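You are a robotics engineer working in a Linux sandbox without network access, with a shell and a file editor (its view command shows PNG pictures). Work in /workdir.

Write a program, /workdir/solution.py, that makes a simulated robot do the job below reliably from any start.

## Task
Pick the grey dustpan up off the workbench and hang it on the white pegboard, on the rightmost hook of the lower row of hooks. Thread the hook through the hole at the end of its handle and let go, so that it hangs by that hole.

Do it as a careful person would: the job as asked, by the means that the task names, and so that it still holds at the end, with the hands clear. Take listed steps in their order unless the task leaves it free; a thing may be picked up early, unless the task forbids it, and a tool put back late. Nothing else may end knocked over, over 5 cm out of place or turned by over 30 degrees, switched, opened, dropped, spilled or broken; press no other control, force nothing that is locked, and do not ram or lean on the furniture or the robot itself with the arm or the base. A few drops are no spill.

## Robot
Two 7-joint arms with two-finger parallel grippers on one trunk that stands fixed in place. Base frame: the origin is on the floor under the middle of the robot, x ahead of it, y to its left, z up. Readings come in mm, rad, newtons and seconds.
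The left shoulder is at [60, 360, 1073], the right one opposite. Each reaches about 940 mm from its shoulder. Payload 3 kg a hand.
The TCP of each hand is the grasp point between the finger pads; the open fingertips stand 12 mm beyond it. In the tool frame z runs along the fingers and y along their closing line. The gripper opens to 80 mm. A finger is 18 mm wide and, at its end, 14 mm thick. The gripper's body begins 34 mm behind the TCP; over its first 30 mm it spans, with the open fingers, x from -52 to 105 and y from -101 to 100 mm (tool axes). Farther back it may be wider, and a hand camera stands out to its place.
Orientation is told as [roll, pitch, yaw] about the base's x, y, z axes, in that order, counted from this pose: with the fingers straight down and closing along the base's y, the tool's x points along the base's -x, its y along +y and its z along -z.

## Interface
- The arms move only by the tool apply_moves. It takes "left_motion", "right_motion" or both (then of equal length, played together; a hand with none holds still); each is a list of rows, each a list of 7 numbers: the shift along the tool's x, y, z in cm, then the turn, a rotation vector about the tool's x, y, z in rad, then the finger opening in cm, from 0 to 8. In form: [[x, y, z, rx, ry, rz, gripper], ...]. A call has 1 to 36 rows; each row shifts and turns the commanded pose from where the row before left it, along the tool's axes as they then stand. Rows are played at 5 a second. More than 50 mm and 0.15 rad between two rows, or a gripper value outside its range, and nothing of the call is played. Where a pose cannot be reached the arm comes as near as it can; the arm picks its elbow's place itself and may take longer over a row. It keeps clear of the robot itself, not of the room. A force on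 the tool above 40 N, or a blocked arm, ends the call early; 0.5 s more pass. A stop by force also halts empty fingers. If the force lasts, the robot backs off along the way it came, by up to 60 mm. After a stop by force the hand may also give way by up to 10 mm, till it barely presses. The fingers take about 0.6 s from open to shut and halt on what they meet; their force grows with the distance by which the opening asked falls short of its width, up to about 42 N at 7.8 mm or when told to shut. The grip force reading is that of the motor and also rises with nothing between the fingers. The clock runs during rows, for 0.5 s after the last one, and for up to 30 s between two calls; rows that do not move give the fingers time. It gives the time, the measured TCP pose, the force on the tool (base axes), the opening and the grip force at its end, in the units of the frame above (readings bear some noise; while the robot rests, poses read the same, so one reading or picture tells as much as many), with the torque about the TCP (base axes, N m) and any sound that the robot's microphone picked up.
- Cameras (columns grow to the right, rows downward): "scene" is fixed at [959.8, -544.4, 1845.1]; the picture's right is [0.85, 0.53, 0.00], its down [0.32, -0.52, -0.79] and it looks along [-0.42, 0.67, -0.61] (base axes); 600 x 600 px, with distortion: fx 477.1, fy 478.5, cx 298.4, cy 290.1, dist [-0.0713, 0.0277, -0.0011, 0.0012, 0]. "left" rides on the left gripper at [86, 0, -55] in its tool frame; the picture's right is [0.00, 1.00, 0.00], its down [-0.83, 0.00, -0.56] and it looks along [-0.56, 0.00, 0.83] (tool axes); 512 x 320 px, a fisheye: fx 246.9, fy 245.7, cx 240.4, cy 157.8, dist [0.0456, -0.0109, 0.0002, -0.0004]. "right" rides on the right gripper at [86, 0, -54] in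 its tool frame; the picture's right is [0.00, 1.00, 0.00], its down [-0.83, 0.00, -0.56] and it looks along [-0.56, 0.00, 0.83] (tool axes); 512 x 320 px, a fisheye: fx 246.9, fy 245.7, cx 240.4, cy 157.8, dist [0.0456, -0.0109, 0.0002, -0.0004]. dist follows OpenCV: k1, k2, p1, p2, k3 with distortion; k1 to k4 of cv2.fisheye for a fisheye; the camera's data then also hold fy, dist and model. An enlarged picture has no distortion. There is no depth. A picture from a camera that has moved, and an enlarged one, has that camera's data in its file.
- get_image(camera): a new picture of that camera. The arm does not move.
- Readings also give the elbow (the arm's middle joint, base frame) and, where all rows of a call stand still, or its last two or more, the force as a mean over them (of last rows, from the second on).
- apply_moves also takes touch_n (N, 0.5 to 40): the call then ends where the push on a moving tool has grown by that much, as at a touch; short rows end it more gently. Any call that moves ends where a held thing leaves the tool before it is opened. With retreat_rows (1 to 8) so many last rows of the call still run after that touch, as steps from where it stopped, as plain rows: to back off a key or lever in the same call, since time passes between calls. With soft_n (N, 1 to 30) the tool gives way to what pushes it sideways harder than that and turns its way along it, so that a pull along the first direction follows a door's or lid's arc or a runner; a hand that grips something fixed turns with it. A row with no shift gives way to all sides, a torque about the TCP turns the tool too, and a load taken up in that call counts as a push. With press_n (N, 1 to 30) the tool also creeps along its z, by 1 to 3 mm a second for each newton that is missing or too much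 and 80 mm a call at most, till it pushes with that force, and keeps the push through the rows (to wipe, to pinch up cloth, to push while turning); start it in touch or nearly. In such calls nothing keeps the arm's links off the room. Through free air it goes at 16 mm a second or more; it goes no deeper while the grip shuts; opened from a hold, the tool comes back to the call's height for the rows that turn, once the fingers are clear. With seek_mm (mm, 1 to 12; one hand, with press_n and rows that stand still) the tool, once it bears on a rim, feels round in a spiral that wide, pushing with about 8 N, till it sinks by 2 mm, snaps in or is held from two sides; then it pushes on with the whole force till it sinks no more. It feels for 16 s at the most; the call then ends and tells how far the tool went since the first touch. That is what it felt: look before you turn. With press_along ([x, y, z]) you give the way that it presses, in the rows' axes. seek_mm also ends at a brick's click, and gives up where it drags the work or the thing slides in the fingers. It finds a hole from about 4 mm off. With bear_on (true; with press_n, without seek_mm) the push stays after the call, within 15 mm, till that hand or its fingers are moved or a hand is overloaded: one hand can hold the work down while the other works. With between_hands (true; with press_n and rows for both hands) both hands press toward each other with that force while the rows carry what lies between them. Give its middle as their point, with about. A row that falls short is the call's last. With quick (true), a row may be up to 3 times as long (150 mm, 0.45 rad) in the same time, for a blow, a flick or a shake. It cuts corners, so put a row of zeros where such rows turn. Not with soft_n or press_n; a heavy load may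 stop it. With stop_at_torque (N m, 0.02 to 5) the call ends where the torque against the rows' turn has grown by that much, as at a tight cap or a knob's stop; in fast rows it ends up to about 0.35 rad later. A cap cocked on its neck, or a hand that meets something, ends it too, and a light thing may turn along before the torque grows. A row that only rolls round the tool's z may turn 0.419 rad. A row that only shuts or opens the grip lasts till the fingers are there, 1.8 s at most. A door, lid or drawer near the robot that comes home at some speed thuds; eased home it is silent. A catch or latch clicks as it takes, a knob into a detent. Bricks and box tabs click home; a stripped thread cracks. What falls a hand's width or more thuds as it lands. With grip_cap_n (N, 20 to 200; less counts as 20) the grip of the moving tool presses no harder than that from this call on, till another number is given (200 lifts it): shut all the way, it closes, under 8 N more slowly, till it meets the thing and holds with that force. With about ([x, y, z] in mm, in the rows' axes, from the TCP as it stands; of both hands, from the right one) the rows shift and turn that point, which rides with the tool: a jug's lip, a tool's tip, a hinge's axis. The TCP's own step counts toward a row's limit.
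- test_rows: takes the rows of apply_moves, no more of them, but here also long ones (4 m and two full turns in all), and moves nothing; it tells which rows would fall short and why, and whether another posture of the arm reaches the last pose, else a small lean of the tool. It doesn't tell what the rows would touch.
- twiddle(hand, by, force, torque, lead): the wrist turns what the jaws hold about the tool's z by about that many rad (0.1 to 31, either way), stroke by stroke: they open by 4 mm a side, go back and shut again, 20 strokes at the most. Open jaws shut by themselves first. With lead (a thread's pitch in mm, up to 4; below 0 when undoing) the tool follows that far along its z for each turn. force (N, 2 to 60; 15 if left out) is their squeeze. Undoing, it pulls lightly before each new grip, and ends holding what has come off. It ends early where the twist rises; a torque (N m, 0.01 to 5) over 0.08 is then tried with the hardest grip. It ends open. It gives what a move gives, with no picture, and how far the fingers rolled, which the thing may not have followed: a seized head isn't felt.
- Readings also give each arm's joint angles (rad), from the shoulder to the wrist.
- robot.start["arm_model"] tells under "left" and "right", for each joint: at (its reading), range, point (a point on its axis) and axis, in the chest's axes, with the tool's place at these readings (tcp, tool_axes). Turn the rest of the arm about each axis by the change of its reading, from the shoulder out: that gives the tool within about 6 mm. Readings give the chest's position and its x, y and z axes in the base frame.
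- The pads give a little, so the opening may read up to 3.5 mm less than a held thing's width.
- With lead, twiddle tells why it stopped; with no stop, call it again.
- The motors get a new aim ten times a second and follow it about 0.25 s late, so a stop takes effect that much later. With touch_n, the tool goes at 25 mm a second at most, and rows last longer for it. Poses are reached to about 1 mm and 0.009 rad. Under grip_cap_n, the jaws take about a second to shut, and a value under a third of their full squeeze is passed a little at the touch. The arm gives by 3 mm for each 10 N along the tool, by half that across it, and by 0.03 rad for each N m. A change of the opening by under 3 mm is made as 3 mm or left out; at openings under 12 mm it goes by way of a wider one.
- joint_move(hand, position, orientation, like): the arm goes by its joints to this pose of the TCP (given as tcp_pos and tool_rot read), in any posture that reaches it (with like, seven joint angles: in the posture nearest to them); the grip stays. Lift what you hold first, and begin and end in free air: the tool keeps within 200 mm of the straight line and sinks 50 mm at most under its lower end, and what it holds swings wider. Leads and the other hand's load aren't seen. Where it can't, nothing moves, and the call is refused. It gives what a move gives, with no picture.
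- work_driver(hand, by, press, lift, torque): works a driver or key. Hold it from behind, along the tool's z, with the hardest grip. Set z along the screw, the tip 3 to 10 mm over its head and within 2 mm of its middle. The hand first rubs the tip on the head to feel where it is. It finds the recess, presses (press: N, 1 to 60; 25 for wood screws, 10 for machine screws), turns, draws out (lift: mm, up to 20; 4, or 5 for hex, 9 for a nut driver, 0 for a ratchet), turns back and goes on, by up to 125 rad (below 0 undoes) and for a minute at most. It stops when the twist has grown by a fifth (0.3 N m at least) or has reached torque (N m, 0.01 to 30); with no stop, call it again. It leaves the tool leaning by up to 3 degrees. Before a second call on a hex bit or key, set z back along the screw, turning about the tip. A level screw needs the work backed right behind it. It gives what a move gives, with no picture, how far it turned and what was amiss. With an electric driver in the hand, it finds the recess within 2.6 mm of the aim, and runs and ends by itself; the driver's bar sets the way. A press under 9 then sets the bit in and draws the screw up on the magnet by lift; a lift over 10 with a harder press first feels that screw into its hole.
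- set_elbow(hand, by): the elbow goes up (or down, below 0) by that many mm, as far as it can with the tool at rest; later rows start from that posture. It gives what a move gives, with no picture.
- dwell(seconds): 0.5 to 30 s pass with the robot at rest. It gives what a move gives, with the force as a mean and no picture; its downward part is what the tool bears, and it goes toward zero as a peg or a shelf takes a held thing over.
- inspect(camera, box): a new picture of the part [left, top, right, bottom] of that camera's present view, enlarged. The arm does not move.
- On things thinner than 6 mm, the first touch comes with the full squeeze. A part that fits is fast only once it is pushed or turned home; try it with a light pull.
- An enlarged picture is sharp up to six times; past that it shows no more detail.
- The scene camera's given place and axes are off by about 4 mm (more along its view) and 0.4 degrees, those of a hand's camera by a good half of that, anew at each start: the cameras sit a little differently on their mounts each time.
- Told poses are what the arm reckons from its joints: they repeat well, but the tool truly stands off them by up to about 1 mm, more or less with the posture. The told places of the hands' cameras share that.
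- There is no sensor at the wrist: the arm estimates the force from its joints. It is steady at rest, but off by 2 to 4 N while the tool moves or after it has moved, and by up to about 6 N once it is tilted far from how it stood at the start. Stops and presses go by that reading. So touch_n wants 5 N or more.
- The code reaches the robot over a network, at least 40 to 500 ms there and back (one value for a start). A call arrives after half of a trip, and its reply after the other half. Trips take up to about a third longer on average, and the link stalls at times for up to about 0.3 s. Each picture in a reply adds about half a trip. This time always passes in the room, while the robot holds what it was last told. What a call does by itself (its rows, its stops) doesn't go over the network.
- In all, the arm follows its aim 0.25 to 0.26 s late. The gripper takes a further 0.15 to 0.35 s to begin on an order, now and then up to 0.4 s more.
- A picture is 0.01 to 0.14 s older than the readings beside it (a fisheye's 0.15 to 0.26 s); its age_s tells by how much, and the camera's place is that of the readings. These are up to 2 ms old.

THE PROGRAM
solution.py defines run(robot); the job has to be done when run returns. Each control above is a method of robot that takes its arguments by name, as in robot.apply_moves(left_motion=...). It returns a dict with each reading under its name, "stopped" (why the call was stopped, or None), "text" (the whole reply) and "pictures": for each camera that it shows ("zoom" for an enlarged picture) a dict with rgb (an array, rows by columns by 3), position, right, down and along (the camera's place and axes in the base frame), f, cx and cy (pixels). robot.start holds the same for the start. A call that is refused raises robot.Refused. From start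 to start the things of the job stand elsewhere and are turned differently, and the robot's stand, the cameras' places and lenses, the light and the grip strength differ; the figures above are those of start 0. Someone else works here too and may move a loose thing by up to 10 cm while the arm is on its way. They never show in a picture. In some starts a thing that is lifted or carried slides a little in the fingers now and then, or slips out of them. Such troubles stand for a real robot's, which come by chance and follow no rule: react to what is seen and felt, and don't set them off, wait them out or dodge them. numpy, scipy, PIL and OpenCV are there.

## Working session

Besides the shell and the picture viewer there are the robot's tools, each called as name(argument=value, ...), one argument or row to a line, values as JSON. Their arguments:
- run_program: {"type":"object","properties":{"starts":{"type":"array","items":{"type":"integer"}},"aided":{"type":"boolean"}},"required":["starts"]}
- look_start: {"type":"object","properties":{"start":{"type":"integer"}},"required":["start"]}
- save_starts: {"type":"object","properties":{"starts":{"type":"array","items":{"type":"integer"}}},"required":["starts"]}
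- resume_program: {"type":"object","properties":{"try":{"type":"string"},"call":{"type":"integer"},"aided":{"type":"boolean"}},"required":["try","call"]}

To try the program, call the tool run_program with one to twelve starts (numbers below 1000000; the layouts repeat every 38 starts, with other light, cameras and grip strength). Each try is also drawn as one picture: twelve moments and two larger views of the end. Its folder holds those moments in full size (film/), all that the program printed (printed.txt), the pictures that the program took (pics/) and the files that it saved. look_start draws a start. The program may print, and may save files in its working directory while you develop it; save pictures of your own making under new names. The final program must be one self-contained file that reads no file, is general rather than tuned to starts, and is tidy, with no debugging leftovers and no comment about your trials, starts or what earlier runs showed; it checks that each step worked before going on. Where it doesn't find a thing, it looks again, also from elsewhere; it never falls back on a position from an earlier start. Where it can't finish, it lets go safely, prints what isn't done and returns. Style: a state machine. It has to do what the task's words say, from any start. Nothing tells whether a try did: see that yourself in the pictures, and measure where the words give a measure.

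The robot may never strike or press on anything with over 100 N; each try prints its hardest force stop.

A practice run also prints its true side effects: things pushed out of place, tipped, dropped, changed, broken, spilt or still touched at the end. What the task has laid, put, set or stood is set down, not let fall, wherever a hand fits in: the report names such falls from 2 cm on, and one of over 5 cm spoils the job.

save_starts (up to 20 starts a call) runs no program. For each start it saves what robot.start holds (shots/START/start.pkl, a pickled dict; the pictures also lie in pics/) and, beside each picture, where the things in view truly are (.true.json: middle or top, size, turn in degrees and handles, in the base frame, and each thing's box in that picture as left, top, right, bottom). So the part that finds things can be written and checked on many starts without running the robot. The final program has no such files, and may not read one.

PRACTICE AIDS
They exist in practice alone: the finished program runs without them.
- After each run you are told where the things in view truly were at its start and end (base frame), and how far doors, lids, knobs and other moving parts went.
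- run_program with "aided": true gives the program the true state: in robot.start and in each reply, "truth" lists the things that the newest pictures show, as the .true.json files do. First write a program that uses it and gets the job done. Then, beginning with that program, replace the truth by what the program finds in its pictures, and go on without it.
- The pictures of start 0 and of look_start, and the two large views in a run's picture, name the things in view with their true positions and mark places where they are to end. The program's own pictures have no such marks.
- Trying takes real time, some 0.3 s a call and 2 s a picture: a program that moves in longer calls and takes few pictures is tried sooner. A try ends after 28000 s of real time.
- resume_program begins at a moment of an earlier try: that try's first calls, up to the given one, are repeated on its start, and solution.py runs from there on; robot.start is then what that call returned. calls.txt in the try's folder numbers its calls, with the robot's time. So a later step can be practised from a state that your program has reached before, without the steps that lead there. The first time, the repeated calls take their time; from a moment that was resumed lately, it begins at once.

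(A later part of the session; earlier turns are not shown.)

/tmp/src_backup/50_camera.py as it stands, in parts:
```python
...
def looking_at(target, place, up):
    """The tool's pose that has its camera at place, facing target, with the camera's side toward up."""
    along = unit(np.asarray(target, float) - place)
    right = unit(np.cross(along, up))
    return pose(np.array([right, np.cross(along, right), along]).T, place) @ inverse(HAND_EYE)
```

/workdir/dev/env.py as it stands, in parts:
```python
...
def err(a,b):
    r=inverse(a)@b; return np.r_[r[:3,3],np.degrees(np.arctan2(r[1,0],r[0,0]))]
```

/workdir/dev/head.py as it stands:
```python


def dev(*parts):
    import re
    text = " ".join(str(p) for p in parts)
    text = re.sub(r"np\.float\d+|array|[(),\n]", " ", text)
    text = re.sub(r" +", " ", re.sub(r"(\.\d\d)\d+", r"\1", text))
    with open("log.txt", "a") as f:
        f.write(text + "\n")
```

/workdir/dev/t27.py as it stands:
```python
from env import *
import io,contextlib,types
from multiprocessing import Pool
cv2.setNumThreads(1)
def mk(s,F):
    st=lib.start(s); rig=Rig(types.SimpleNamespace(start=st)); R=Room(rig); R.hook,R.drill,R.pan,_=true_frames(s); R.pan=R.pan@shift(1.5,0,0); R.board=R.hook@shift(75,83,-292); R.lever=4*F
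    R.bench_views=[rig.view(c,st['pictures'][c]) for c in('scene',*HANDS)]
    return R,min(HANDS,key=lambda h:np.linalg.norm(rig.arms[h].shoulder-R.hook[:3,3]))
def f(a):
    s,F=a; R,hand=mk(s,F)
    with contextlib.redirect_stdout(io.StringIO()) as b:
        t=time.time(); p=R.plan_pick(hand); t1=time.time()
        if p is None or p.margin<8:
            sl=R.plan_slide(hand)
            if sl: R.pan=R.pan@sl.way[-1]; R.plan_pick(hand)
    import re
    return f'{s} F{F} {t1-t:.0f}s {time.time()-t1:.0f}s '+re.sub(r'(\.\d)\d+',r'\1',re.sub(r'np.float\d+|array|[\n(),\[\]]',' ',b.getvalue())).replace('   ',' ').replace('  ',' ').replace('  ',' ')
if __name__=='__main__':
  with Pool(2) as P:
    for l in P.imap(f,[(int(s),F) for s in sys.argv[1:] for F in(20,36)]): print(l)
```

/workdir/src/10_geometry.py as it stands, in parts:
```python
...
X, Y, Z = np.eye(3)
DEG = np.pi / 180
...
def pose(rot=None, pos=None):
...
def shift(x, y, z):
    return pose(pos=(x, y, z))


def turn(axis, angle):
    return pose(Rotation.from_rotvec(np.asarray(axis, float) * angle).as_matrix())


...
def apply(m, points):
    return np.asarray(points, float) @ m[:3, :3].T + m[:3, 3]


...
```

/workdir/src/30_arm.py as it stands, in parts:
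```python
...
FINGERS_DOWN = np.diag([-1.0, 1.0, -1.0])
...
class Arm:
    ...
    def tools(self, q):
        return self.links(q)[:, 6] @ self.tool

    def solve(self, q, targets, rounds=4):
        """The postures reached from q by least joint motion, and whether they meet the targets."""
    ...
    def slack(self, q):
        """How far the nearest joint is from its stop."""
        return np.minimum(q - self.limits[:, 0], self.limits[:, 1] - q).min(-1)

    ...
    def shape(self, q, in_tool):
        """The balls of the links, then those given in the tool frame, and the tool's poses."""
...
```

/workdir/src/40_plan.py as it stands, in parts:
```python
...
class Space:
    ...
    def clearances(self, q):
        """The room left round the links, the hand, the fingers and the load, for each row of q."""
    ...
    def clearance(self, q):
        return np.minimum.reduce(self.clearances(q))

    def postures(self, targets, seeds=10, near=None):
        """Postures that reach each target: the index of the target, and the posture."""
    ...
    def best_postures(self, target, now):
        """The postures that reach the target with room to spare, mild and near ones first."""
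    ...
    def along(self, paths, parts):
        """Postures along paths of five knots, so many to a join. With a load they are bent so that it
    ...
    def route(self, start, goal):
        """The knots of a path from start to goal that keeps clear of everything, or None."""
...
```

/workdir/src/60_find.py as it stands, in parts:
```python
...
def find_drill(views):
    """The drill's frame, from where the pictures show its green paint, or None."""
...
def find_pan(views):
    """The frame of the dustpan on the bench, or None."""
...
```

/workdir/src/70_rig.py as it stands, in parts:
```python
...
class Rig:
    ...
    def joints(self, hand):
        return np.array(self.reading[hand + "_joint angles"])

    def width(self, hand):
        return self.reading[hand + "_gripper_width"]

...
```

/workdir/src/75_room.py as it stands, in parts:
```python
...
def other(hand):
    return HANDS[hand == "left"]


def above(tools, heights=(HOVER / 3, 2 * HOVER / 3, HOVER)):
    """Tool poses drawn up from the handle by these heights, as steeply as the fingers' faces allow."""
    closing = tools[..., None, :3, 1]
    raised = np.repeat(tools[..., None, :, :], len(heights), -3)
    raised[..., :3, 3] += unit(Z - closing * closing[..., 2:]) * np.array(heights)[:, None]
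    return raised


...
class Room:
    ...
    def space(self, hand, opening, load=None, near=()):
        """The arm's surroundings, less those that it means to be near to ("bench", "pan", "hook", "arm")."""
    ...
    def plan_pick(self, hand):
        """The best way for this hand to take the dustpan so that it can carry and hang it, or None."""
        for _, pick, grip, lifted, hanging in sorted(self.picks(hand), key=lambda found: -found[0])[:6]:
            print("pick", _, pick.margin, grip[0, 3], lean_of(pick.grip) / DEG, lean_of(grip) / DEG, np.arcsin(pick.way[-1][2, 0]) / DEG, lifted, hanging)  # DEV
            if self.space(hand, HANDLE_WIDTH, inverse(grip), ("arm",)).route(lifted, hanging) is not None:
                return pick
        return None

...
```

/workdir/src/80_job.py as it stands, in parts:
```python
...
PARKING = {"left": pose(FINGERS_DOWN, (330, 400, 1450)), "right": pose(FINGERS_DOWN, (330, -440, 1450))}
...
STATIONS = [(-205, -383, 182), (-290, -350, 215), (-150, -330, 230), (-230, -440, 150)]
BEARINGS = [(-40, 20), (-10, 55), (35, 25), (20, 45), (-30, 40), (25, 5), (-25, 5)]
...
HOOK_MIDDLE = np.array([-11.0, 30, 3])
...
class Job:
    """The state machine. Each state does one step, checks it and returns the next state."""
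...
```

```bash
cd /workdir; python3 - <<'E'
import cv2,numpy as np
d='runs/035_start112/'
I=[cv2.imread(d+'pics/'+n) for n in('094_scene.png','096_right.png','084_right.png')]
print([i.shape for i in I])
f=cv2.imread(d+'film/05_123s.png'); print(f.shape)
a=cv2.resize(I[0],(700,700)); b=cv2.resize(np.vstack(I[1:]),(560,700)); f=cv2.resize(f,(int(f.shape[1]*700/f.shape[0]),700))
cv2.imwrite('dev/a.jpg',np.hstack([a,b,f]))
E
cat runs/035_start112/printed.txt | head -30; cat dev/lib.py | head -60
```

```text
[(600, 600, 3), (320, 512, 3), (320, 512, 3)]
(400, 640, 3)
reach: the right arm found no free way
reach: the right arm found no free way
reach: the right arm found no free way
reach: the right arm found no free way
reach: the right arm found no free way
reach: the right arm found no free way
reach: the right arm found no free way
reach: the right arm found no free way
reach: the right arm found no free way
reach: the right arm found no free way
reach: the right arm found no free way
Not done: the dustpan is not hung on its hook, as the right arm found no free way.
import numpy as np, cv2, pickle
from scipy.spatial.transform import Rotation as Rot
R0=np.diag([-1.,1.,-1.])
def rpy2R(r): return Rot.from_euler('xyz',r).as_matrix()@R0
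def R2rpy(R): return Rot.from_matrix(R@R0.T).as_euler('xyz')
def unit(v): v=np.asarray(v,float); return v/np.linalg.norm(v)
class Cam:
    def __init__(s,p):
        s.p=p; s.rgb=p.get('rgb'); s.pos=np.array(p['position'],float)
        R=np.array([p['right'],p['down'],p['along']],float); u,_,vt=np.linalg.svd(R); s.R=u@vt
        s.K=np.array([[p['f'],0,p['cx']],[0,p.get('fy',p['f']),p['cy']],[0,0,1.]])
        s.model=p.get('model'); s.D=np.array(p['dist'],float) if p.get('dist') is not None else None
    def proj(s,P):
        P=np.asarray(P,float); c=(P-s.pos)@s.R.T
        x,y,z=c[...,0],c[...,1],c[...,2]
        if s.model=='fisheye':
            r=np.hypot(x,y)+1e-12; t=np.arctan2(r,z); k=s.D; t2=t*t
            d=t*(1+t2*(k[0]+t2*(k[1]+t2*(k[2]+t2*k[3]))))/r; a,b=x*d,y*d
        else:
            a,b=x/z,y/z
            if s.D is not None:
                k1,k2,p1,p2,k3=s.D; r2=a*a+b*b; g=1+r2*(k1+r2*(k2+r2*k3))
                a,b=a*g+2*p1*a*b+p2*(r2+2*a*a),b*g+p1*(r2+2*b*b)+2*p2*a*b
        return np.stack([s.K[0,0]*a+s.K[0,2],s.K[1,1]*b+s.K[1,2]],-1)
    def ray(s,uv):
        uv=np.asarray(uv,float).reshape(-1,1,2)
        if s.model=='fisheye': n=cv2.fisheye.undistortPoints(uv,s.K,s.D)
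        else: n=cv2.undistortPoints(uv,s.K,s.D)
        n=n.reshape(-1,2); d=np.c_[n,np.ones(len(n))]@s.R
        return d/np.linalg.norm(d,axis=1,keepdims=True)
    def onplane(s,uv,p0,n):
        d=s.ray(uv); t=((np.asarray(p0)-s.pos)@n)/(d@n); return s.pos+d*t[:,None]
def tri(cams,uvs):
    A=np.zeros((3,3));b=np.zeros(3);ds=[]
    for c,uv in zip(cams,uvs):
        d=c.ray(uv)[0]; M=np.eye(3)-np.outer(d,d); A+=M;b+=M@c.pos;ds.append(M)
    X=np.linalg.solve(A,b); return X,[np.linalg.norm(M@(X-c.pos)) for M,c in zip(ds,cams)]
def loadpic(path):
    import json
    p=json.load(open(path[:-4]+'.json')); p['rgb']=cv2.imread(path)[:,:,::-1].copy(); return p
def rodr(a,t):
    K=np.array([[0,-a[2],a[1]],[a[2],0,-a[0]],[-a[1],a[0],0]]); return np.eye(3)+np.sin(t)*K+(1-np.cos(t))*K@K
class Arm:
    def __init__(s,start,hand):
        m=start['arm_model'][hand]; s.q0=np.array(m['at']); s.lim=np.array(m['range']); c=np.array(start['chest position'])
        s.P=np.array(m['point'])+c; s.A=np.array([unit(a) for a in m['axis']]); s.t=np.array(m['tcp'])+c
        u,_,vt=np.linalg.svd(np.array(m['tool_axes']).T); s.R=u@vt
    def fk(s,q):
        R=np.eye(3);t=np.zeros(3);P=[];A=[]
        for i in range(7):
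            P.append(R@s.P[i]+t);A.append(R@s.A[i])
            Ri=rodr(s.A[i],q[i]-s.q0[i]); t=R@(s.P[i]-Ri@s.P[i])+t; R=R@Ri
        return R@s.t+t,R@s.R,np.array(P),np.array(A)
    def ik(s,p,R,q,it=100,m=0.03):
        q=np.array(q,float)
        for _ in range(it):
            t,Rr,P,A=s.fk(q); e=np.r_[(p-t)/300,Rot.from_matrix(R@Rr.T).as_rotvec()]
            if np.abs(e).max()<1e-3: return q,True
            J=np.r_[np.cross(A,t-P).T/300,A.T]
            dq=J.T@np.linalg.solve(J@J.T+.003*np.eye(6),e); dq*=min(1,.4/np.abs(dq).max())
```

View /workdir/dev/a.jpg

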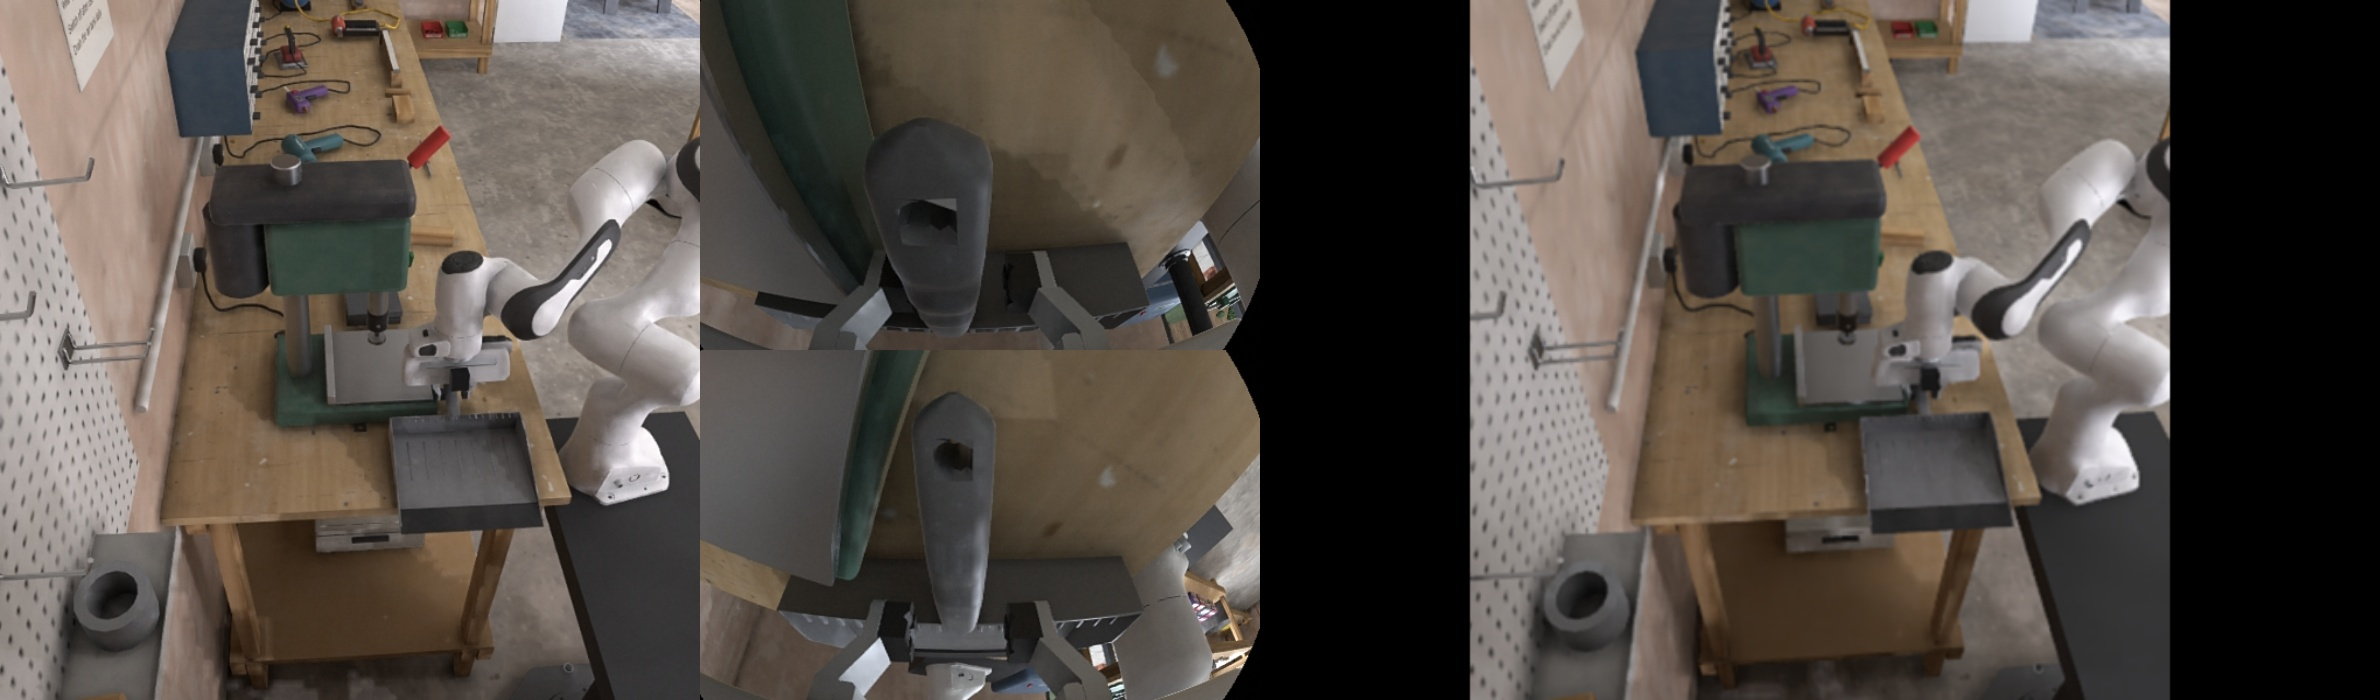

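save_starts(
  starts=[55,74,112,150,93,46,84,66],
)

```text
shots/55: start.pkl, pics/000_scene.true.json, pics/000_right.true.json, pics/000_left.true.json
shots/74: start.pkl, pics/000_scene.true.json, pics/000_right.true.json, pics/000_left.true.json
shots/112: start.pkl, pics/000_scene.true.json, pics/000_right.true.json, pics/000_left.true.json
shots/150: start.pkl, pics/000_scene.true.json, pics/000_right.true.json, pics/000_left.true.json
shots/93: start.pkl, pics/000_scene.true.json, pics/000_right.true.json, pics/000_left.true.json
shots/46: start.pkl, pics/000_scene.true.json, pics/000_right.true.json, pics/000_left.true.json
shots/84: start.pkl, pics/000_scene.true.json, pics/000_right.true.json, pics/000_left.true.json
shots/66: start.pkl, pics/000_scene.true.json, pics/000_right.true.json, pics/000_left.true.json
```

```bash
cd /workdir; for s in 74 150 93; do echo "--- $s"; grep -E "^(pick|slide|==|stopped|reach|moved|dropped)" runs/035_start$s/log.txt | cut -c1-220 | tr '\n' ';' | sed 's/== //g'; echo; done; cat src/60_find.py | sed -n 1,400p | grep -n "^def "; sed -n '/^def find_drill/,/^def /p' src/60_find.py
```

```text
--- 74
survey 0.0;seek_board 0.0;get_ready 8.1;choose_hook 16.6;measure_hook 26.5;plan 64.3;pick -10.22 6.81 -75.0 4.0 4.0 0.0 [ 0.74 -1.23 -0.97 2.91 -0.98 1.38 -1.41] [ 0.76 0.19 -0.34 1.1 -0.15 1.36 -2.92];slide 1290 25.0 'right' 7.21 [[ 0.98 0. 0.17 -30. ] [ 0. -1. 0. 0. ] [ 0.17 0. -0.98 -3.79]] [ -6.85 111.59 0. ] [ 0. 0. -37.88] ;reach 64.3;reach: the right arm found no free way;seek_pan 72.3;plan 75.2;pick -10.02 6.97 -75.0 4.0 4.0 0.0 [ 0.73 -1.23 -0.97 2.91 -0.99 1.37 -1.43] [ 0.76 0.19 -0.34 1.1 -0.15 1.36 -2.92];slide 7810 25.0 'right' 4.13 [[ 0.98 0. 0.17 -30. ] [ 0. -1. 0. 0. ] [ 0.17 0. -0.98 -3.79]] [-21.98 151.05 0.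 ] [ 0. 0. -52.09] ;reach 75.2;moved 5.28 0.00 ;grasp 101.7;moved 0.27 0.00 ;lift 113.3;carry 116.1;align 139.2;insert 146.5;thread 150.4;let_go 159.7;check 170.7;finish 171.8;
--- 150
survey 0.0;seek_board 0.0;get_ready 7.4;choose_hook 16.5;measure_hook 26.6;plan 65.2;pick -16.20 3.64 -62.0 4.0 4.0 28.14 [ 0.84 -1.18 -0.39 2.86 -0.89 1.64 -1.22] [ 0.53 0.19 -0.06 1.1 -0.25 1.31 -2.88];slide 1347 25.0 'right' 2.04 [[ 0.98 0. 0.17 -30. ] [ 0. -1. 0. 0. ] [ 0.17 0. -0.98 -3.79]] [ -4.36 143.11 0. ] [ 0. 0. -56.82] ;reach 65.2;moved 6.53 0.01 ;grasp 87.5;moved 0.40 0.00 ;lift 99.2;carry 104.2;align 126.4;insert 133.7;thread 137.7;let_go 145.9;check 159.5;finish 160.6;
--- 93
survey 0.0;seek_board 0.0;get_ready 7.8;choose_hook 16.9;measure_hook 29.1;plan 66.0;pick -2.64 10.24 -62.0 4.0 4.0 48.19 [ 0.79 -1.01 -0.1 2.77 -0.93 1.73 -1.19] [ 0.37 0.11 -0.02 1.42 -0.4 0.75 -2.84];reach 66.0;moved 3.42 0.00 ;grasp 82.7;moved 0.63 0.00 ;lift 94.9;carry 101.1;align 123.2;insert 130.3;thread 135.2;let_go 142.9;check 156.8;finish 158.0;
5:def handle_outline(step):
11:def ring(radius, height, sides):
16:def hole_outline():
22:def tray_outline(step):
35:def hook_outline():
57:def peg_holes(view):
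77:def find_board(views):
99:def off_pattern(views, board, xs, zs):
115:def find_prongs(board, size, views):
135:def last_of_lowest_row(prongs):
144:def fit_hook(hook, views):
171:def on_bench(x, y, yaw, height=0.0):
175:def find_drill(views):
225:def bare_wood(view, points):
233:def map_bench(views, points, covered):
248:def pan_guesses(views, count):
280:def looks_like_pan(view, pan):
293:def fit_lying_pan(pan, views, outline, reaches):
302:def fit_propped_pan(flat, views, tilt):
315:def find_pan(views):
330:def sight_pan(pan, views):
339:def fit_hanging_pan(hook, views):
354:def fit_held_pan(held, tool, views):
373:def past_handle(view, pan):
384:def sight_hook(hook, view, pan, reach):
def find_drill(views):
    """The drill's frame, from where the pictures show its green paint, or None."""
    rng = np.random.default_rng(0)
    origins, rays, painted = [], [], []
    for view in views:
        red, green, blue = np.moveaxis(cv2.GaussianBlur(view.rgb, (0, 0), 0.8) + 3, 2, 0)
        paint = ndimage.binary_opening(green > 1.035 * np.maximum(red, blue), iterations=2)
        if paint.sum() < 150:
            continue
        pixels = np.argwhere(ndimage.distance_transform_edt(~paint) < 25)[:, ::-1]
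        pixels = pixels[rng.integers(len(pixels), size=int(np.clip(paint.sum(), 0, 3000)))]
        own = view.rays(pixels)
        down_to_head = max(view.place[2] - BENCH_TOP - DRILL_GREEN[1][5], 0) / np.maximum(-own[:, 2], 1e-6)
        kept = (view.place[0] + down_to_head * own[:, 0] > 150) & ~view.hides(view.place + 600 * own)
        origins.append(np.tile(view.place, (kept.sum(), 1)))
        rays.append(own[kept])
        painted.append(paint[pixels[kept, 1], pixels[kept, 0]])
    if sum(part.sum() for part in painted) < 100:
        return None
    order = rng.permutation(sum(map(len, rays)))
    origins, rays, painted = (np.concatenate(part)[order] for part in (origins, rays, painted))
    boxes = np.array(DRILL_GREEN + DRILL_GREY, np.float32).reshape(-1, 3, 2)

    def agreement(places, count):
        """For each place (x, y, yaw), the overlap of the paint with what would show there."""
        cos, sin = np.cos(places[:, 2:]), np.sin(places[:, 2:])
        x, y = origins[:count, 0] - places[:, :1], origins[:count, 1] - places[:, 1:2]
        dx, dy, dz = rays[:count].T
        starts = cos * x + sin * y, cos * y - sin * x, origins[None, :count, 2] - BENCH_TOP
        heads = cos * dx + sin * dy, cos * dy - sin * dx, dz[None]
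        enter, leave = 0, np.inf
        for axis in range(3):
            low, high = ((boxes[:, axis, end, None, None] - starts[axis].astype(np.float32))
                         / (heads[axis] + 1e-9).astype(np.float32) for end in (0, 1))
            enter, leave = np.maximum(enter, np.minimum(low, high)), np.minimum(leave, np.maximum(low, high))
        hit = np.where(enter < leave, enter, np.inf)
        shows = hit[:2].min(0) < hit[2:].min(0)
        return (shows & painted[:count]).sum(1) / (shows | painted[:count]).sum(1)

    places = lattice(np.arange(200, 1300, 50), np.arange(-1000, 1000, 50), np.arange(0, 360, 30) * DEG)
    places = places[np.argsort(-agreement(places, 250))[:40]]
    for spread, count, keep in ((25, 400, 20), (16, 700, 10), (10, 1500, 6), (6, 3000, 4), (3, 6000, 3), (2, 6000, 3)):
        jitter = rng.normal(size=(20 * len(places), 3)) * (spread, spread, spread / 130)
        places = np.vstack([places, np.repeat(places, 20, 0) + jitter])
        scores = agreement(places, count)
        places = places[np.argsort(-scores)[:keep]]
    print("drill", scores.max())  # DEV
    return on_bench(*places[0]) if scores.max() > 0.45 else None


def bare_wood(view, points):
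```

```bash
cd /workdir; cat > dev/t44.py <<'E'
from t27 import *
# what limits in the hard layouts, and errors of the finders
for s in (112,55,74,150):
    R,hand=mk(s,30); rig=R.rig
    d=find_drill(R.bench_views); p=find_pan(R.bench_views)
    print(s,'drill err',err(R.drill,d),'pan err',err(R.pan,p),'pan in drill',err(R.drill,R.pan),'est',err(d,p), 'drill',R.drill[:3,3],'shoulder',rig.arms[hand].shoulder)
    with contextlib.redirect_stdout(io.StringIO()) as b: pk=R.plan_pick(hand)
    if pk is None: print('no pick'); continue
    sp=R.space(hand,34,None,("bench","pan","arm"))
    q=pk.postures
    for T in [*above(R.pan@pk.grip)[::-1],R.pan@pk.grip]:
        q,met=sp.arm.solve(q,T[None],20); print('  ',q[0],met,np.ravel(sp.clearances(q)),sp.arm.slack(q))
    sp=R.space(hand,80); print('  hover, route space',np.ravel(sp.clearances(pk.postures)))
    t=time.time(); sp.clearance(np.tile(q,(1000,1))); print('  1000 in',time.time()-t)
print(rig.arms[hand].limits.T)
E
cd dev; OMP_NUM_THREADS=1 python3 t44.py 2>&1 | grep -v -E "^(\[|drill|propped)"
```

```text
112 drill err [ 0.37 -1.32  0.    0.95] pan err [-8.28 -9.01  4.02 -1.24] pan in drill [ -10.57 -125.14   52.     24.  ] est [ -17.1  -135.16   56.02   21.8 ] drill [ 500. -501.  880.] shoulder [  60.06 -360.02 1072.9 ]
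   [ 0.74 -1.22 -0.91  2.84 -0.92  1.42 -1.48] [ True] [ 47.08  48.45  77.53 200.  ] [0.19]
   [ 0.73 -1.19 -0.99  2.89 -0.99  1.35 -1.46] [ True] [ 48.08  64.14  49.69 200.  ] [0.15]
   [ 0.73 -1.15 -1.08  2.92 -1.08  1.27 -1.44] [ True] [ 48.08  57.53  25.77 200.  ] [0.12]
   [ 0.75 -1.09 -1.19  2.94 -1.18  1.19 -1.42] [ True] [ 50.05  27.61   9.09 200.  ] [0.1]
  hover, route space [ 47.08  48.45  68.97 200.  ]
  1000 in 0.2209780216217041
55 drill err [1.43 3.16 0.   0.39] pan err [-3.03  0.99 -2.37  0.01] pan in drill [ -19.48 -149.66   52.     23.  ] est [ -25.11 -152.92   49.63   22.63] drill [ 550. -550.  880.] shoulder [  59.9 -360.1 1073.1]
   [ 0.72 -1.12 -0.96  2.78 -0.93  1.35 -1.54] [ True] [ 81.97  80.46  89.04 200.  ] [0.26]
   [ 0.72 -1.09 -1.04  2.81 -1.    1.27 -1.52] [ True] [ 83.08  88.46  66.18 200.  ] [0.22]
   [ 0.73 -1.04 -1.13  2.84 -1.07  1.19 -1.5 ] [ True] [ 83.07  58.82  46.15 200.  ] [0.19]
   [ 0.76 -0.99 -1.23  2.86 -1.16  1.11 -1.47] [ True] [ 83.48  29.7   30.83 200.  ] [0.17]
  hover, route space [ 81.97  80.46  67.9  200.  ]
  1000 in 0.2567753791809082
74 drill err [6.8  0.54 0.   1.52] pan err [ 0.24 -5.16  3.52 -1.14] pan in drill [ -10.57 -125.14   52.     24.  ] est [ -18.52 -129.86   55.52   21.33] drill [ 500. -501.  880.] shoulder [  59.76 -359.92 1072.9 ]
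   [ 0.74 -1.22 -0.91  2.84 -0.92  1.42 -1.48] [ True] [ 47.3   48.45  77.53 200.  ] [0.19]
   [ 0.73 -1.19 -0.99  2.89 -0.99  1.35 -1.46] [ True] [ 48.28  64.14  49.69 200.  ] [0.15]
   [ 0.73 -1.15 -1.08  2.92 -1.08  1.27 -1.44] [ True] [ 48.28  57.53  25.77 200.  ] [0.12]
   [ 0.75 -1.09 -1.19  2.94 -1.18  1.19 -1.42] [ True] [ 50.3   27.61   9.09 200.  ] [0.1]
  hover, route space [ 47.3   48.45  68.97 200.  ]
  1000 in 0.24169611930847168
150 drill err [0.12 1.69 0.   1.27] pan err [-2.29 -3.83 -4.6  -1.35] pan in drill [  -9.57 -125.14   52.     24.  ] est [ -13.14 -131.     47.4    21.38] drill [ 500. -500.  880.] shoulder [  60.1 -360.  1073.1]
   [ 0.74 -1.22 -0.91  2.84 -0.92  1.42 -1.48] [ True] [ 46.86  47.71  77.53 200.  ] [0.19]
   [ 0.73 -1.19 -0.99  2.89 -0.99  1.35 -1.46] [ True] [ 47.82  63.53  49.69 200.  ] [0.15]
   [ 0.73 -1.15 -1.08  2.92 -1.08  1.27 -1.44] [ True] [ 47.82  57.49  25.77 200.  ] [0.12]
   [ 0.75 -1.09 -1.19  2.94 -1.18  1.19 -1.42] [ True] [ 49.83  27.53   9.09 200.  ] [0.09]
  hover, route space [ 46.86  47.71  68.97 200.  ]
  1000 in 0.23197650909423828
 [ 2.86  1.73  2.86  3.04  2.86  3.12  2.08]]
```

```bash
cd /workdir; cat > dev/t45.py <<'E'
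from t27 import *
def park_other(R,hand):
    rig=R.rig; rig.reading=dict(rig.reading); o=other(hand)
    sp=R.space(o,80,None,("arm",)); setq(rig,o,sp.best_postures(PARKING[o],rig.joints(o))[0])
def setq(rig,h,q):
    T=rig.arms[h].tools(q[None])[0]; rig.reading[h+'_joint angles']=q; rig.reading[h+'_tcp_pos']=T[:3,3]
    rig.reading[h+'_tool_rot']=Rotation.from_matrix(T[:3,:3]@FINGERS_DOWN).as_euler('xyz'); rig.aim[h]=T
def after_hook(s,F=30):
    R,hand=mk(s,F); rig=R.rig; park_other(R,hand); sp=R.space(hand,80)
    eye=apply(R.board,STATIONS[0])
    for e in(-5*DEG,28*DEG):
        setq(rig,hand,sp.best_postures(looking_at(eye+R.board[:3,:3]@(0,np.cos(e),np.sin(e)),eye,-Z),rig.joints(hand))[0])
    n=0
    for b,e in BEARINGS:
        facing=R.hook@shift(*HOOK_MIDDLE)@turn(Z,b*DEG)@turn(X,-e*DEG)
        for d in(175,195,215):
            q=sp.best_postures(looking_at(facing[:3,3],apply(facing,-d*Y),Z),rig.joints(hand))
            if len(q): setq(rig,hand,q[0]); n+=1; break
        if n==3: break
    return R,hand
def f(s):
    R,hand=after_hook(s); rig=R.rig
    with contextlib.redirect_stdout(io.StringIO()) as b: pk=R.plan_pick(hand)
    if pk is None: return f'{s} no pick'
    out=[]
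    for seed in range(8):
        sp=R.space(hand,80); sp.rng=np.random.default_rng(seed); t=time.time(); p=sp.route(rig.joints(hand),pk.postures[0])
        if p is None: out.append(f'X({time.time()-t:.0f}s)'); continue
        q=np.vstack([np.linspace(a,b,30) for a,b in zip(p,p[1:])]); T=sp.arm.tools(q)
        out.append(f'{len(p)}k cl{sp.clearance(q).min():.0f} L{np.linalg.norm(np.diff(T[:,:3,3],axis=0),axis=1).sum():.0f} {time.time()-t:.0f}s')
    return f'{s} {rig.joints(hand)} {pk.postures[0]}\n    '+' | '.join(out)
if __name__=='__main__':
  with Pool(2) as P:
    for l in P.imap(f,[int(s) for s in sys.argv[1:]]): print(l)
E
cd dev; OMP_NUM_THREADS=1 python3 t45.py 55 74 112 8 28 17
```

```text
55 [-0.82  0.77  1.41  1.62 -0.57 -0.31 -3.34] [ 0.72 -1.12 -0.96  2.78 -0.93  1.35 -1.54]
    5k cl10 L1423 1s | 5k cl10 L1219 0s | 5k cl10 L1658 1s | 5k cl10 L1801 0s | 5k cl10 L1307 0s | 5k cl10 L1598 0s | 5k cl10 L1413 1s | 5k cl10 L1365 1s
74 [-0.68  0.4   1.04  1.72 -0.69 -0.52 -2.82] [ 0.74 -1.22 -0.91  2.84 -0.92  1.42 -1.48]
    5k cl8 L998 1s | 5k cl10 L1342 0s | 5k cl10 L1840 1s | 5k cl9 L1656 0s | 5k cl10 L1241 0s | 5k cl10 L1287 1s | 5k cl10 L1132 1s | 5k cl10 L1635 1s
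112 [-0.67  0.39  1.03  1.72 -0.7  -0.52 -2.81] [ 0.74 -1.22 -0.91  2.84 -0.92  1.42 -1.48]
    5k cl8 L995 1s | 5k cl10 L1342 1s | 5k cl10 L1694 1s | 5k cl9 L1654 1s | 5k cl10 L1237 1s | 5k cl10 L1283 1s | 5k cl10 L1128 1s | 5k cl10 L1315 1s
8 no pick
28 [-0.67  0.4   1.03  1.72 -0.69 -0.52 -2.82] [ 1.21 -1.07 -1.    2.77 -1.07  1.17 -2.12]
    5k cl10 L1046 1s | 5k cl10 L1085 1s | 5k cl10 L1211 1s | 5k cl10 L1530 1s | 5k cl10 L1279 1s | 5k cl10 L1292 1s | 5k cl10 L1164 1s | 5k cl10 L1330 1s
17 [-0.82  0.77  1.41  1.62 -0.57 -0.31 -3.34] [ 0.72 -1.12 -0.96  2.78 -0.93  1.34 -1.54]
    5k cl10 L1423 1s | 5k cl10 L1219 1s | 5k cl10 L1658 1s | 5k cl10 L1801 1s | 5k cl10 L1307 1s | 5k cl10 L1598 1s | 5k cl10 L1413 1s | 5k cl10 L1365 1s
```

```bash
cd /workdir; cat dev/build.sh dev/x_once.py; cat > dev/x_dump.py <<'E'

import pickle
_route = Job.route
def _dump_route(self, space, hand, goals):
    try:
        return _route(self, space, hand, goals)
    except Setback:
        r = self.room
        pickle.dump(dict(q=self.rig.joints(hand), goals=goals, drill=r.drill, board=r.board, hook=r.hook, pan=r.pan, other=space.other, hand=hand, width=self.rig.width(hand)), open("dump.pkl", "wb"))
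        raise SystemError("dumped")
Job.route = _dump_route
E
dev/build.sh dev/x_dump.py
```

```text
#!/bin/bash
# build.sh [final | extra.py ...]
cd /workdir
if [ "$1" = final ]; then cat src/*.py | grep -v '# DEV' > solution.py
else { cat src/*.py | sed -E '/# DEV/ s/\bprint\(/dev(/' | sed -E 's/^( *)print\((f?".*)\)$/\1print(\2); dev(\2)/'; cat dev/head.py; for f in "$@"; do cat $f; done; } > solution.py; fi
python3 -c "import solution" && rm -rf __pycache__
MOST_VISITS = 2
```

run_program(
  starts=[55],
)

```text
start 55: the program ran to its end; ended at 184 s after 120 calls; force stops 0; side effects: none; picture: runs/037_start55/film.png
truly, at the start (base frame, mm): dustpan middle [339.0, -386.0, 912.0], turned 113.0 degrees; bottom right pegboard hook top [869.0, -118.0, 1403.0], turned -90.0 degrees; borer switch middle [500.0, -528.0, 1200.0], turned to -12.0 degrees (shut -12.0, open 12.0); borer feed lever middle [513.0, -633.0, 1298.0], turned to -0.0 degrees (shut 0.0, open 80.0)
truly, at the end (base frame, mm): dustpan middle [848.0, -142.0, 1243.0], turned -154.0 degrees; bottom right pegboard hook top [869.0, -118.0, 1403.0], turned -90.0 degrees; borer feed lever middle [513.0, -633.0, 1298.0], turned to -0.0 degrees (shut 0.0, open 80.0); borer switch middle [500.0, -528.0, 1200.0], turned to -12.0 degrees (shut -12.0, open 12.0); borer spindle middle [550.0, -550.0, 1110.0], slid to -0.0 (shut 0.0, open 55.0); fifty millimetre screws drawer middle [480.0, 765.0, 1286.0], slid to 0.0 (shut 0.0, open 125.0); nuts drawer middle [365.0, 765.0, 1224.0], slid to 0.0 (shut 0.0, open 125.0)
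truly, parts that move: borer switch turns from -12 (shut) to 12 (open) degrees: -12 at the start, -12 to -12 on the way, -12 at the end; borer feed lever turns from 0 (shut) to 80 (open) degrees: -0 at the start, -0 to -0 on the way, -0 at the end; first aid cabinet door turns from 0 (shut) to 105 (open) degrees: 0 at the start, 0 to 0 on the way, 0 at the end; forty millimetre screws drawer slides from 0 (shut) to 125 (open) mm: 0 at the start, 0 to 0 on the way, 0 at the end; fifty millimetre screws drawer slides from 0 (shut) to 125 (open) mm: 0 at the start, 0 to 0 on the way, 0 at the end; nuts drawer slides from 0 (shut) to 125 (open) mm: 0 at the start, 0 to 0 on the way, 0 at the end; borer spindle slides from 0 (shut) to 55 (open) mm: -0 at the start, -0 to -0 on the way, -0 at the end
Done: the dustpan hangs by its hole on the rightmost hook of the lower row.
```

```bash
cd /workdir; sed -n 20,56p runs/035_start55/calls.txt | tr '\n' ';'; echo; grep -E "^(bearing|hook|drill|swing|refused|pick|==)" runs/037_start55/log.txt | cut -c1-200 | head -20; cat > solution.py <<'E'
def run(robot):
    s = robot.start
    print({k: s[k] for k in s if "joint" in k or "tcp" in k or "rot" in k})
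E
```

```text
20 29.8 s inspect;21 30.2 s inspect;22 30.6 s inspect;23 34.4 s joint_move;24 35.9 s joint_move;25 37.4 s joint_move;26 38.9 s joint_move;27 40.6 s joint_move;28 42.2 s joint_move;29 43.7 s joint_move;30 45.2 s joint_move;31 46.5 s dwell;32 46.8 s get_image;33 47.2 s inspect;34 50.1 s joint_move;35 52.1 s joint_move;36 53.5 s joint_move;37 55.8 s joint_move;38 57.1 s dwell;39 57.4 s get_image;40 57.8 s inspect;41 60.6 s joint_move;42 62.5 s joint_move;43 64.5 s joint_move;44 66.4 s joint_move;45 67.7 s dwell;46 68.0 s get_image;47 68.4 s inspect;48 73.1 s apply_moves;49 76.1 s dwell;50 76.4 s get_image;51 76.8 s get_image;52 77.2 s get_image;53 84.4 s apply_moves;54 87.9 s dwell;55 88.1 s get_image;56 88.5 s get_image;
== survey 0.0
drill 0.83
== seek_board 0.0
== get_ready 8.3
== choose_hook 18.2
== measure_hook 30.3
bearing -40 20 215.00
bearing -10 55 175.00
bearing 35 25 195.00
hook [0.72 0.63 0.69] [ 1.53 0.23 4.2 -0. -0.84 0.44 0.31 -0. -0. 0. -0.06 0.02 -0.29 0.02 0. -0.09 0.03 -0.03 0.38]
hook at [ 841.36 -130.04 1402.13] [ 0. 0. -90.]
== plan 67.3
pick 3.28 16.77 -75.0 4.0 4.0 0.55 [ 0.73 -1.09 -1.03 2.82 -1. 1.27 -1.51] [ 0.57 0.31 -0.29 0.92 -0.06 1.39 -3.05]
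== reach 67.3
== grasp 86.1
== lift 99.2
== carry 102.4
== align 128.0
swing 3.0
== insert 140.4
```

resume_program(
  try="035_start55",
  call=49,
)

```text
start 55: the program ran to its end; ended at 76 s after 0 calls; force stops 0; side effects: none; picture: runs/038_start55/film.png
truly, at the start (base frame, mm): dustpan middle [339.0, -386.0, 912.0], turned 113.0 degrees; bottom right pegboard hook top [869.0, -118.0, 1403.0], turned -90.0 degrees; borer switch middle [500.0, -528.0, 1200.0], turned to -12.0 degrees (shut -12.0, open 12.0); borer feed lever middle [513.0, -633.0, 1298.0], turned to -0.0 degrees (shut 0.0, open 80.0)
truly, at the end (base frame, mm): dustpan middle [339.0, -386.0, 912.0], turned 113.0 degrees; bottom right pegboard hook top [869.0, -118.0, 1403.0], turned -90.0 degrees; cloth tape reel middle [877.0, 80.0, 1232.0], turned -90.0 degrees; fifty millimetre screws drawer middle [480.0, 765.0, 1286.0], slid to 0.0 (shut 0.0, open 125.0); nuts drawer middle [365.0, 765.0, 1224.0], slid to 0.0 (shut 0.0, open 125.0); cork block middle [877.0, 220.0, 1223.0], turned -83.0 degrees
truly, parts that move: borer switch turns from -12 (shut) to 12 (open) degrees: -12 at the start, -12 to -12 on the way, -12 at the end; borer feed lever turns from 0 (shut) to 80 (open) degrees: -0 at the start, -0 to -0 on the way, -0 at the end; fifty millimetre screws drawer slides from 0 (shut) to 125 (open) mm: 0 at the start, 0 to 0 on the way, 0 at the end; nuts drawer slides from 0 (shut) to 125 (open) mm: 0 at the start, 0 to 0 on the way, 0 at the end; borer spindle slides from 0 (shut) to 55 (open) mm: -0 at the start, -0 to -0 on the way, -0 at the end
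{'left_tcp_pos': [329.9, 399.9, 1450.0], 'left_tool_rot': [0.0, -0.002, 0.001], 'left_joint angles': [0.815, -0.681, -0.4, 1.557, -0.309, 2.201, 0.312], 'right_tcp_pos': [782.2, -179.8, 1406.7], 'right_tool_rot': [3.131, 1.416, 0.598], 'right_joint angles': [2.386, -0.686, -1.923, 1.532, -0.922, -0.36, -2.875]}
```

```bash
cd /workdir; cat > dev/t46.py <<'E'
from t45 import *
R,hand=mk(55,30); rig=R.rig; park_other(R,hand); R.drill=find_drill(R.bench_views)
q0=np.array([2.386, -0.686, -1.923, 1.532, -0.922, -0.36, -2.875]); setq(rig,hand,q0); g=np.array([0.72,-1.12,-0.96,2.78,-0.93,1.35,-1.54])
sp=R.space(hand,80)
print(np.ravel(sp.clearances(q0[None])))
print(sp.clearance(np.linspace(q0,g,30)).round())
for seed in range(10):
    sp.rng=np.random.default_rng(seed); t=time.time(); p=sp.route(q0,g)
    print(seed,None if p is None else sp.clearance(sp.along(p[None],8)[0]).round().astype(int),round(time.time()-t,1))
E
cd dev; OMP_NUM_THREADS=1 python3 t46.py
```

```text
drill 0.8359004739336493
[ 43.3   53.3   10.01 200.  ]
[ 10.  20.  26.  22.  21.  24.  30.  39.  38.  28.  18.   9.   0.  -8. -15. -20. -18. -16. -15. -14.  -9. -15. -15.  -7.  -7.   4.  26.  47.  64.  65.]
0 [ 10  29  57  86 118 132 136 140 145 150 155 156 156 156 156 156 156 156 156 150 134 119 106  95  87  80  75  72  71  59  50  63  65] 0.4
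1 [ 10  25  47  73  98 127 133 137 140 147 153 156 156 156 156 156 155 140 127 114 102  91  82  75  68  65  64  64  64  52  56  66  65] 0.4
2 [ 10  31  61  78  85  92  99 108 118 113 110 108 107 105 101  99  97  90  84  78  74  71  68  67  68  60  55  53  53  57  63  67  65] 0.4
3 [ 10  24  38  46  53  61  67  59  52  59  67  76  87  90  93  98 103 111 108 105 103 101 101 102 103  94  86  80  74  51  50  61  65] 0.4
4 [ 10  32  65 107 125 131 136 140 145 139 134 129 123 115 109 107  96  90  84  78  73  69  66  63  62  56  53  52  53  57  37  57  65] 0.4
5 [ 10  34  64  96 128 136 142 147 151 156 156 156 156 156 156 156 156 156 154 144 135 126 118 110  92  87  82  75  71  59  57  61  65] 0.4
6 [ 10  25  43  62  80  98 116 123 125 129 129 122 116 113 112 115 120 131 129 124 123 109  92  77  64  60  57  57  58  44  47  61  65] 0.4
7 [ 10  31  59  83 101 113 113 114 115 121 127 133 139 146 152 156 156 156 156 144 125 107  91  77  66  63  62  62  53  47  56  61  65] 0.4
8 [ 10  22  39  59  81 103 126 139 143 148 153 156 156 156 153 148 145 146 149 152 156 143 129 115 101  88  71  66  66  51  49  57  65] 0.4
9 [ 10  36  72 111 126 130 134 139 143 145 148 151 153 156 156 156 156 156 156 156 135 115  97  80  65  55  49  47  47  51  48  59  65] 0.4
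```

```bash
cd /workdir; cat > dev/t46.py <<'E'
from t45 import *
R,hand=mk(55,30); rig=R.rig; park_other(R,hand); R.drill=find_drill(R.bench_views); R.pan=find_pan(R.bench_views); R.lever=147.82
setq(rig,'left',np.array([0.815, -0.681, -0.4, 1.557, -0.309, 2.201, 0.312]))
R.hook=pose(turn(Z,-90.01*DEG)[:3,:3],(841.02,-129.87,1401.76)); R.board=R.hook@shift(65,84,-291)
q0=np.array([2.386, -0.686, -1.923, 1.532, -0.922, -0.36, -2.875]); setq(rig,hand,q0)
g=R.plan_pick(hand).postures[0]; print(g)
sp=R.space(hand,80)
print(np.ravel(sp.clearances(q0[None])),np.ravel(sp.clearances(g[None])))
print(sp.clearance(np.linspace(q0,g,30)).round())
for seed in range(10):
    sp.rng=np.random.default_rng(seed); t=time.time(); p=sp.route(q0,g)
    print(seed,None if p is None else sp.clearance(sp.along(p[None],8)[0]).round().astype(int),round(time.time()-t,1))
E
cd dev; OMP_NUM_THREADS=1 python3 t46.py
```

```text
drill 0.8359004739336493
[array([0.42, 0.65, 0.53]), array([0.32, 0.35, 0.23]), array([0.37, 0.32, 0.2 ]), array([0.3 , 0.42, 0.32]), array([0.23, 0.23, 0.3 ])]
propped [0.63 0.42 0.55] 0.004044780828462935 (np.float64(12.26304232774799), np.float64(0.017926308437467307)) [0.45 0.86]
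pick 3.2888311106610653 16.77549823126583 -75.0 4.0 4.0 0.560574031488632 [ 0.73 -1.09 -1.03  2.82 -1.    1.27 -1.51] [ 0.57  0.31 -0.29  0.93 -0.06  1.39 -3.05]
[ 0.73 -1.12 -0.96  2.78 -0.93  1.34 -1.53]
[ 43.3   58.62  16.47 200.  ] [ 83.16  86.64  67.91 200.  ]
[ 16.  29.  27.  22.  22.  24.  30.  39.  39.  29.  19.  10.   2.  -6. -13. -18. -16. -15. -13. -12.  -7. -12. -13.  -7.  -4.   5.  25.  47.  65.  68.]
0 None 1.7
1 None 1.6
2 None 1.6
3 [ 16  33  62  91 115 116 118 119 120 126 131 136 142 147 153 154 151 154 147 141 136 131 107  74  48  50  53  56  59  53  53  57  68] 0.4
4 None 1.6
5 [ 16  31  59  89 117 125 128 131 134 139 145 150 155 148 134 126 124 127 118 109 101  93  86  78  52  54  56  58  60  53  54  57  68] 0.8
6 [ 16  24  43  62  80  99 117 123 125 129 130 123 117 114 113 115 121 132 131 127 125 110  93  78  65  60  58  57  58  46  48  62  68] 0.4
7 [ 16  29  54  81 102 114 115 115 116 123 130 137 144 152 156 156 156 156 156 156 140 124 109  97  75  73  71  64  53  52  58  60  68] 0.4
8 None 1.6
9 None 1.6
```

```bash
cd /workdir; cat >> dev/t46.py <<'E'
al=sp.along; last=[]
def spy(p,n):
    if n==40: last.append(p[0])
    return al(p,n)
sp.along=spy
for seed in (0,1,2):
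    sp.rng=np.random.default_rng(seed); sp.route(q0,g); p=last[-1]; c=sp.clearance(al(p[None],40)[0]); print(p,'\n',c[:30].round(),c[30:].min())
E
cd dev; OMP_NUM_THREADS=1 python3 t46.py | tail -21
```

```text
7 [ 16  29  54  81 102 114 115 115 116 123 130 137 144 152 156 156 156 156 156 156 140 124 109  97  75  73  71  64  53  52  58  60  68] 0.4
8 None 1.6
9 None 1.6
[[ 2.39 -0.69 -1.92  1.53 -0.92 -0.36 -2.88]
 [ 2.34 -0.47 -1.58  1.88 -0.95 -0.01 -2.52]
 [ 1.85 -0.64 -1.46  2.26 -1.    0.34 -2.13]
 [ 1.3  -0.94 -1.24  2.59 -0.92  0.74 -1.84]
 [ 0.73 -1.12 -0.96  2.78 -0.93  1.34 -1.53]] 
 [ 16.  13.  13.  15.  18.  21.  25.  28.  32.  35.  39.  43.  47.  51.  55.  59.  63.  67.  71.  76.  80.  84.  88.  92.  96. 101. 105. 109. 114. 118.] 45.60907745361328
[[ 2.39 -0.69 -1.92  1.53 -0.92 -0.36 -2.88]
 [ 2.23 -0.49 -1.3   1.91 -0.98 -0.04 -2.49]
 [ 2.01 -0.65 -1.29  2.21 -1.04  0.53 -2.09]
 [ 1.37 -0.85 -1.09  2.52 -0.97  1.13 -1.74]
 [ 0.73 -1.12 -0.96  2.78 -0.93  1.34 -1.53]] 
 [ 16.  14.  15.  20.  25.  30.  35.  40.  46.  51.  57.  63.  69.  75.  81.  86.  92.  98. 104. 110. 116. 122. 126. 126. 127. 128. 128. 129. 130. 131.] 41.566917419433594
[[ 2.39 -0.69 -1.92  1.53 -0.92 -0.36 -2.88]
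 [ 2.16 -0.87 -1.06  1.89 -1.06 -0.06 -2.57]
 [ 1.79 -0.92 -1.18  2.37 -0.85  0.49 -2.29]
 [ 1.16 -0.83 -1.05  2.66 -0.75  0.82 -1.78]
 [ 0.73 -1.12 -0.96  2.78 -0.93  1.34 -1.53]] 
 [ 16.  14.  14.  18.  22.  27.  31.  36.  41.  47.  52.  58.  63.  68.  73.  77.  80.  82.  84.  87.  88.  90.  92.  94.  96.  98. 100. 102. 104. 106.] 57.40949249267578
```

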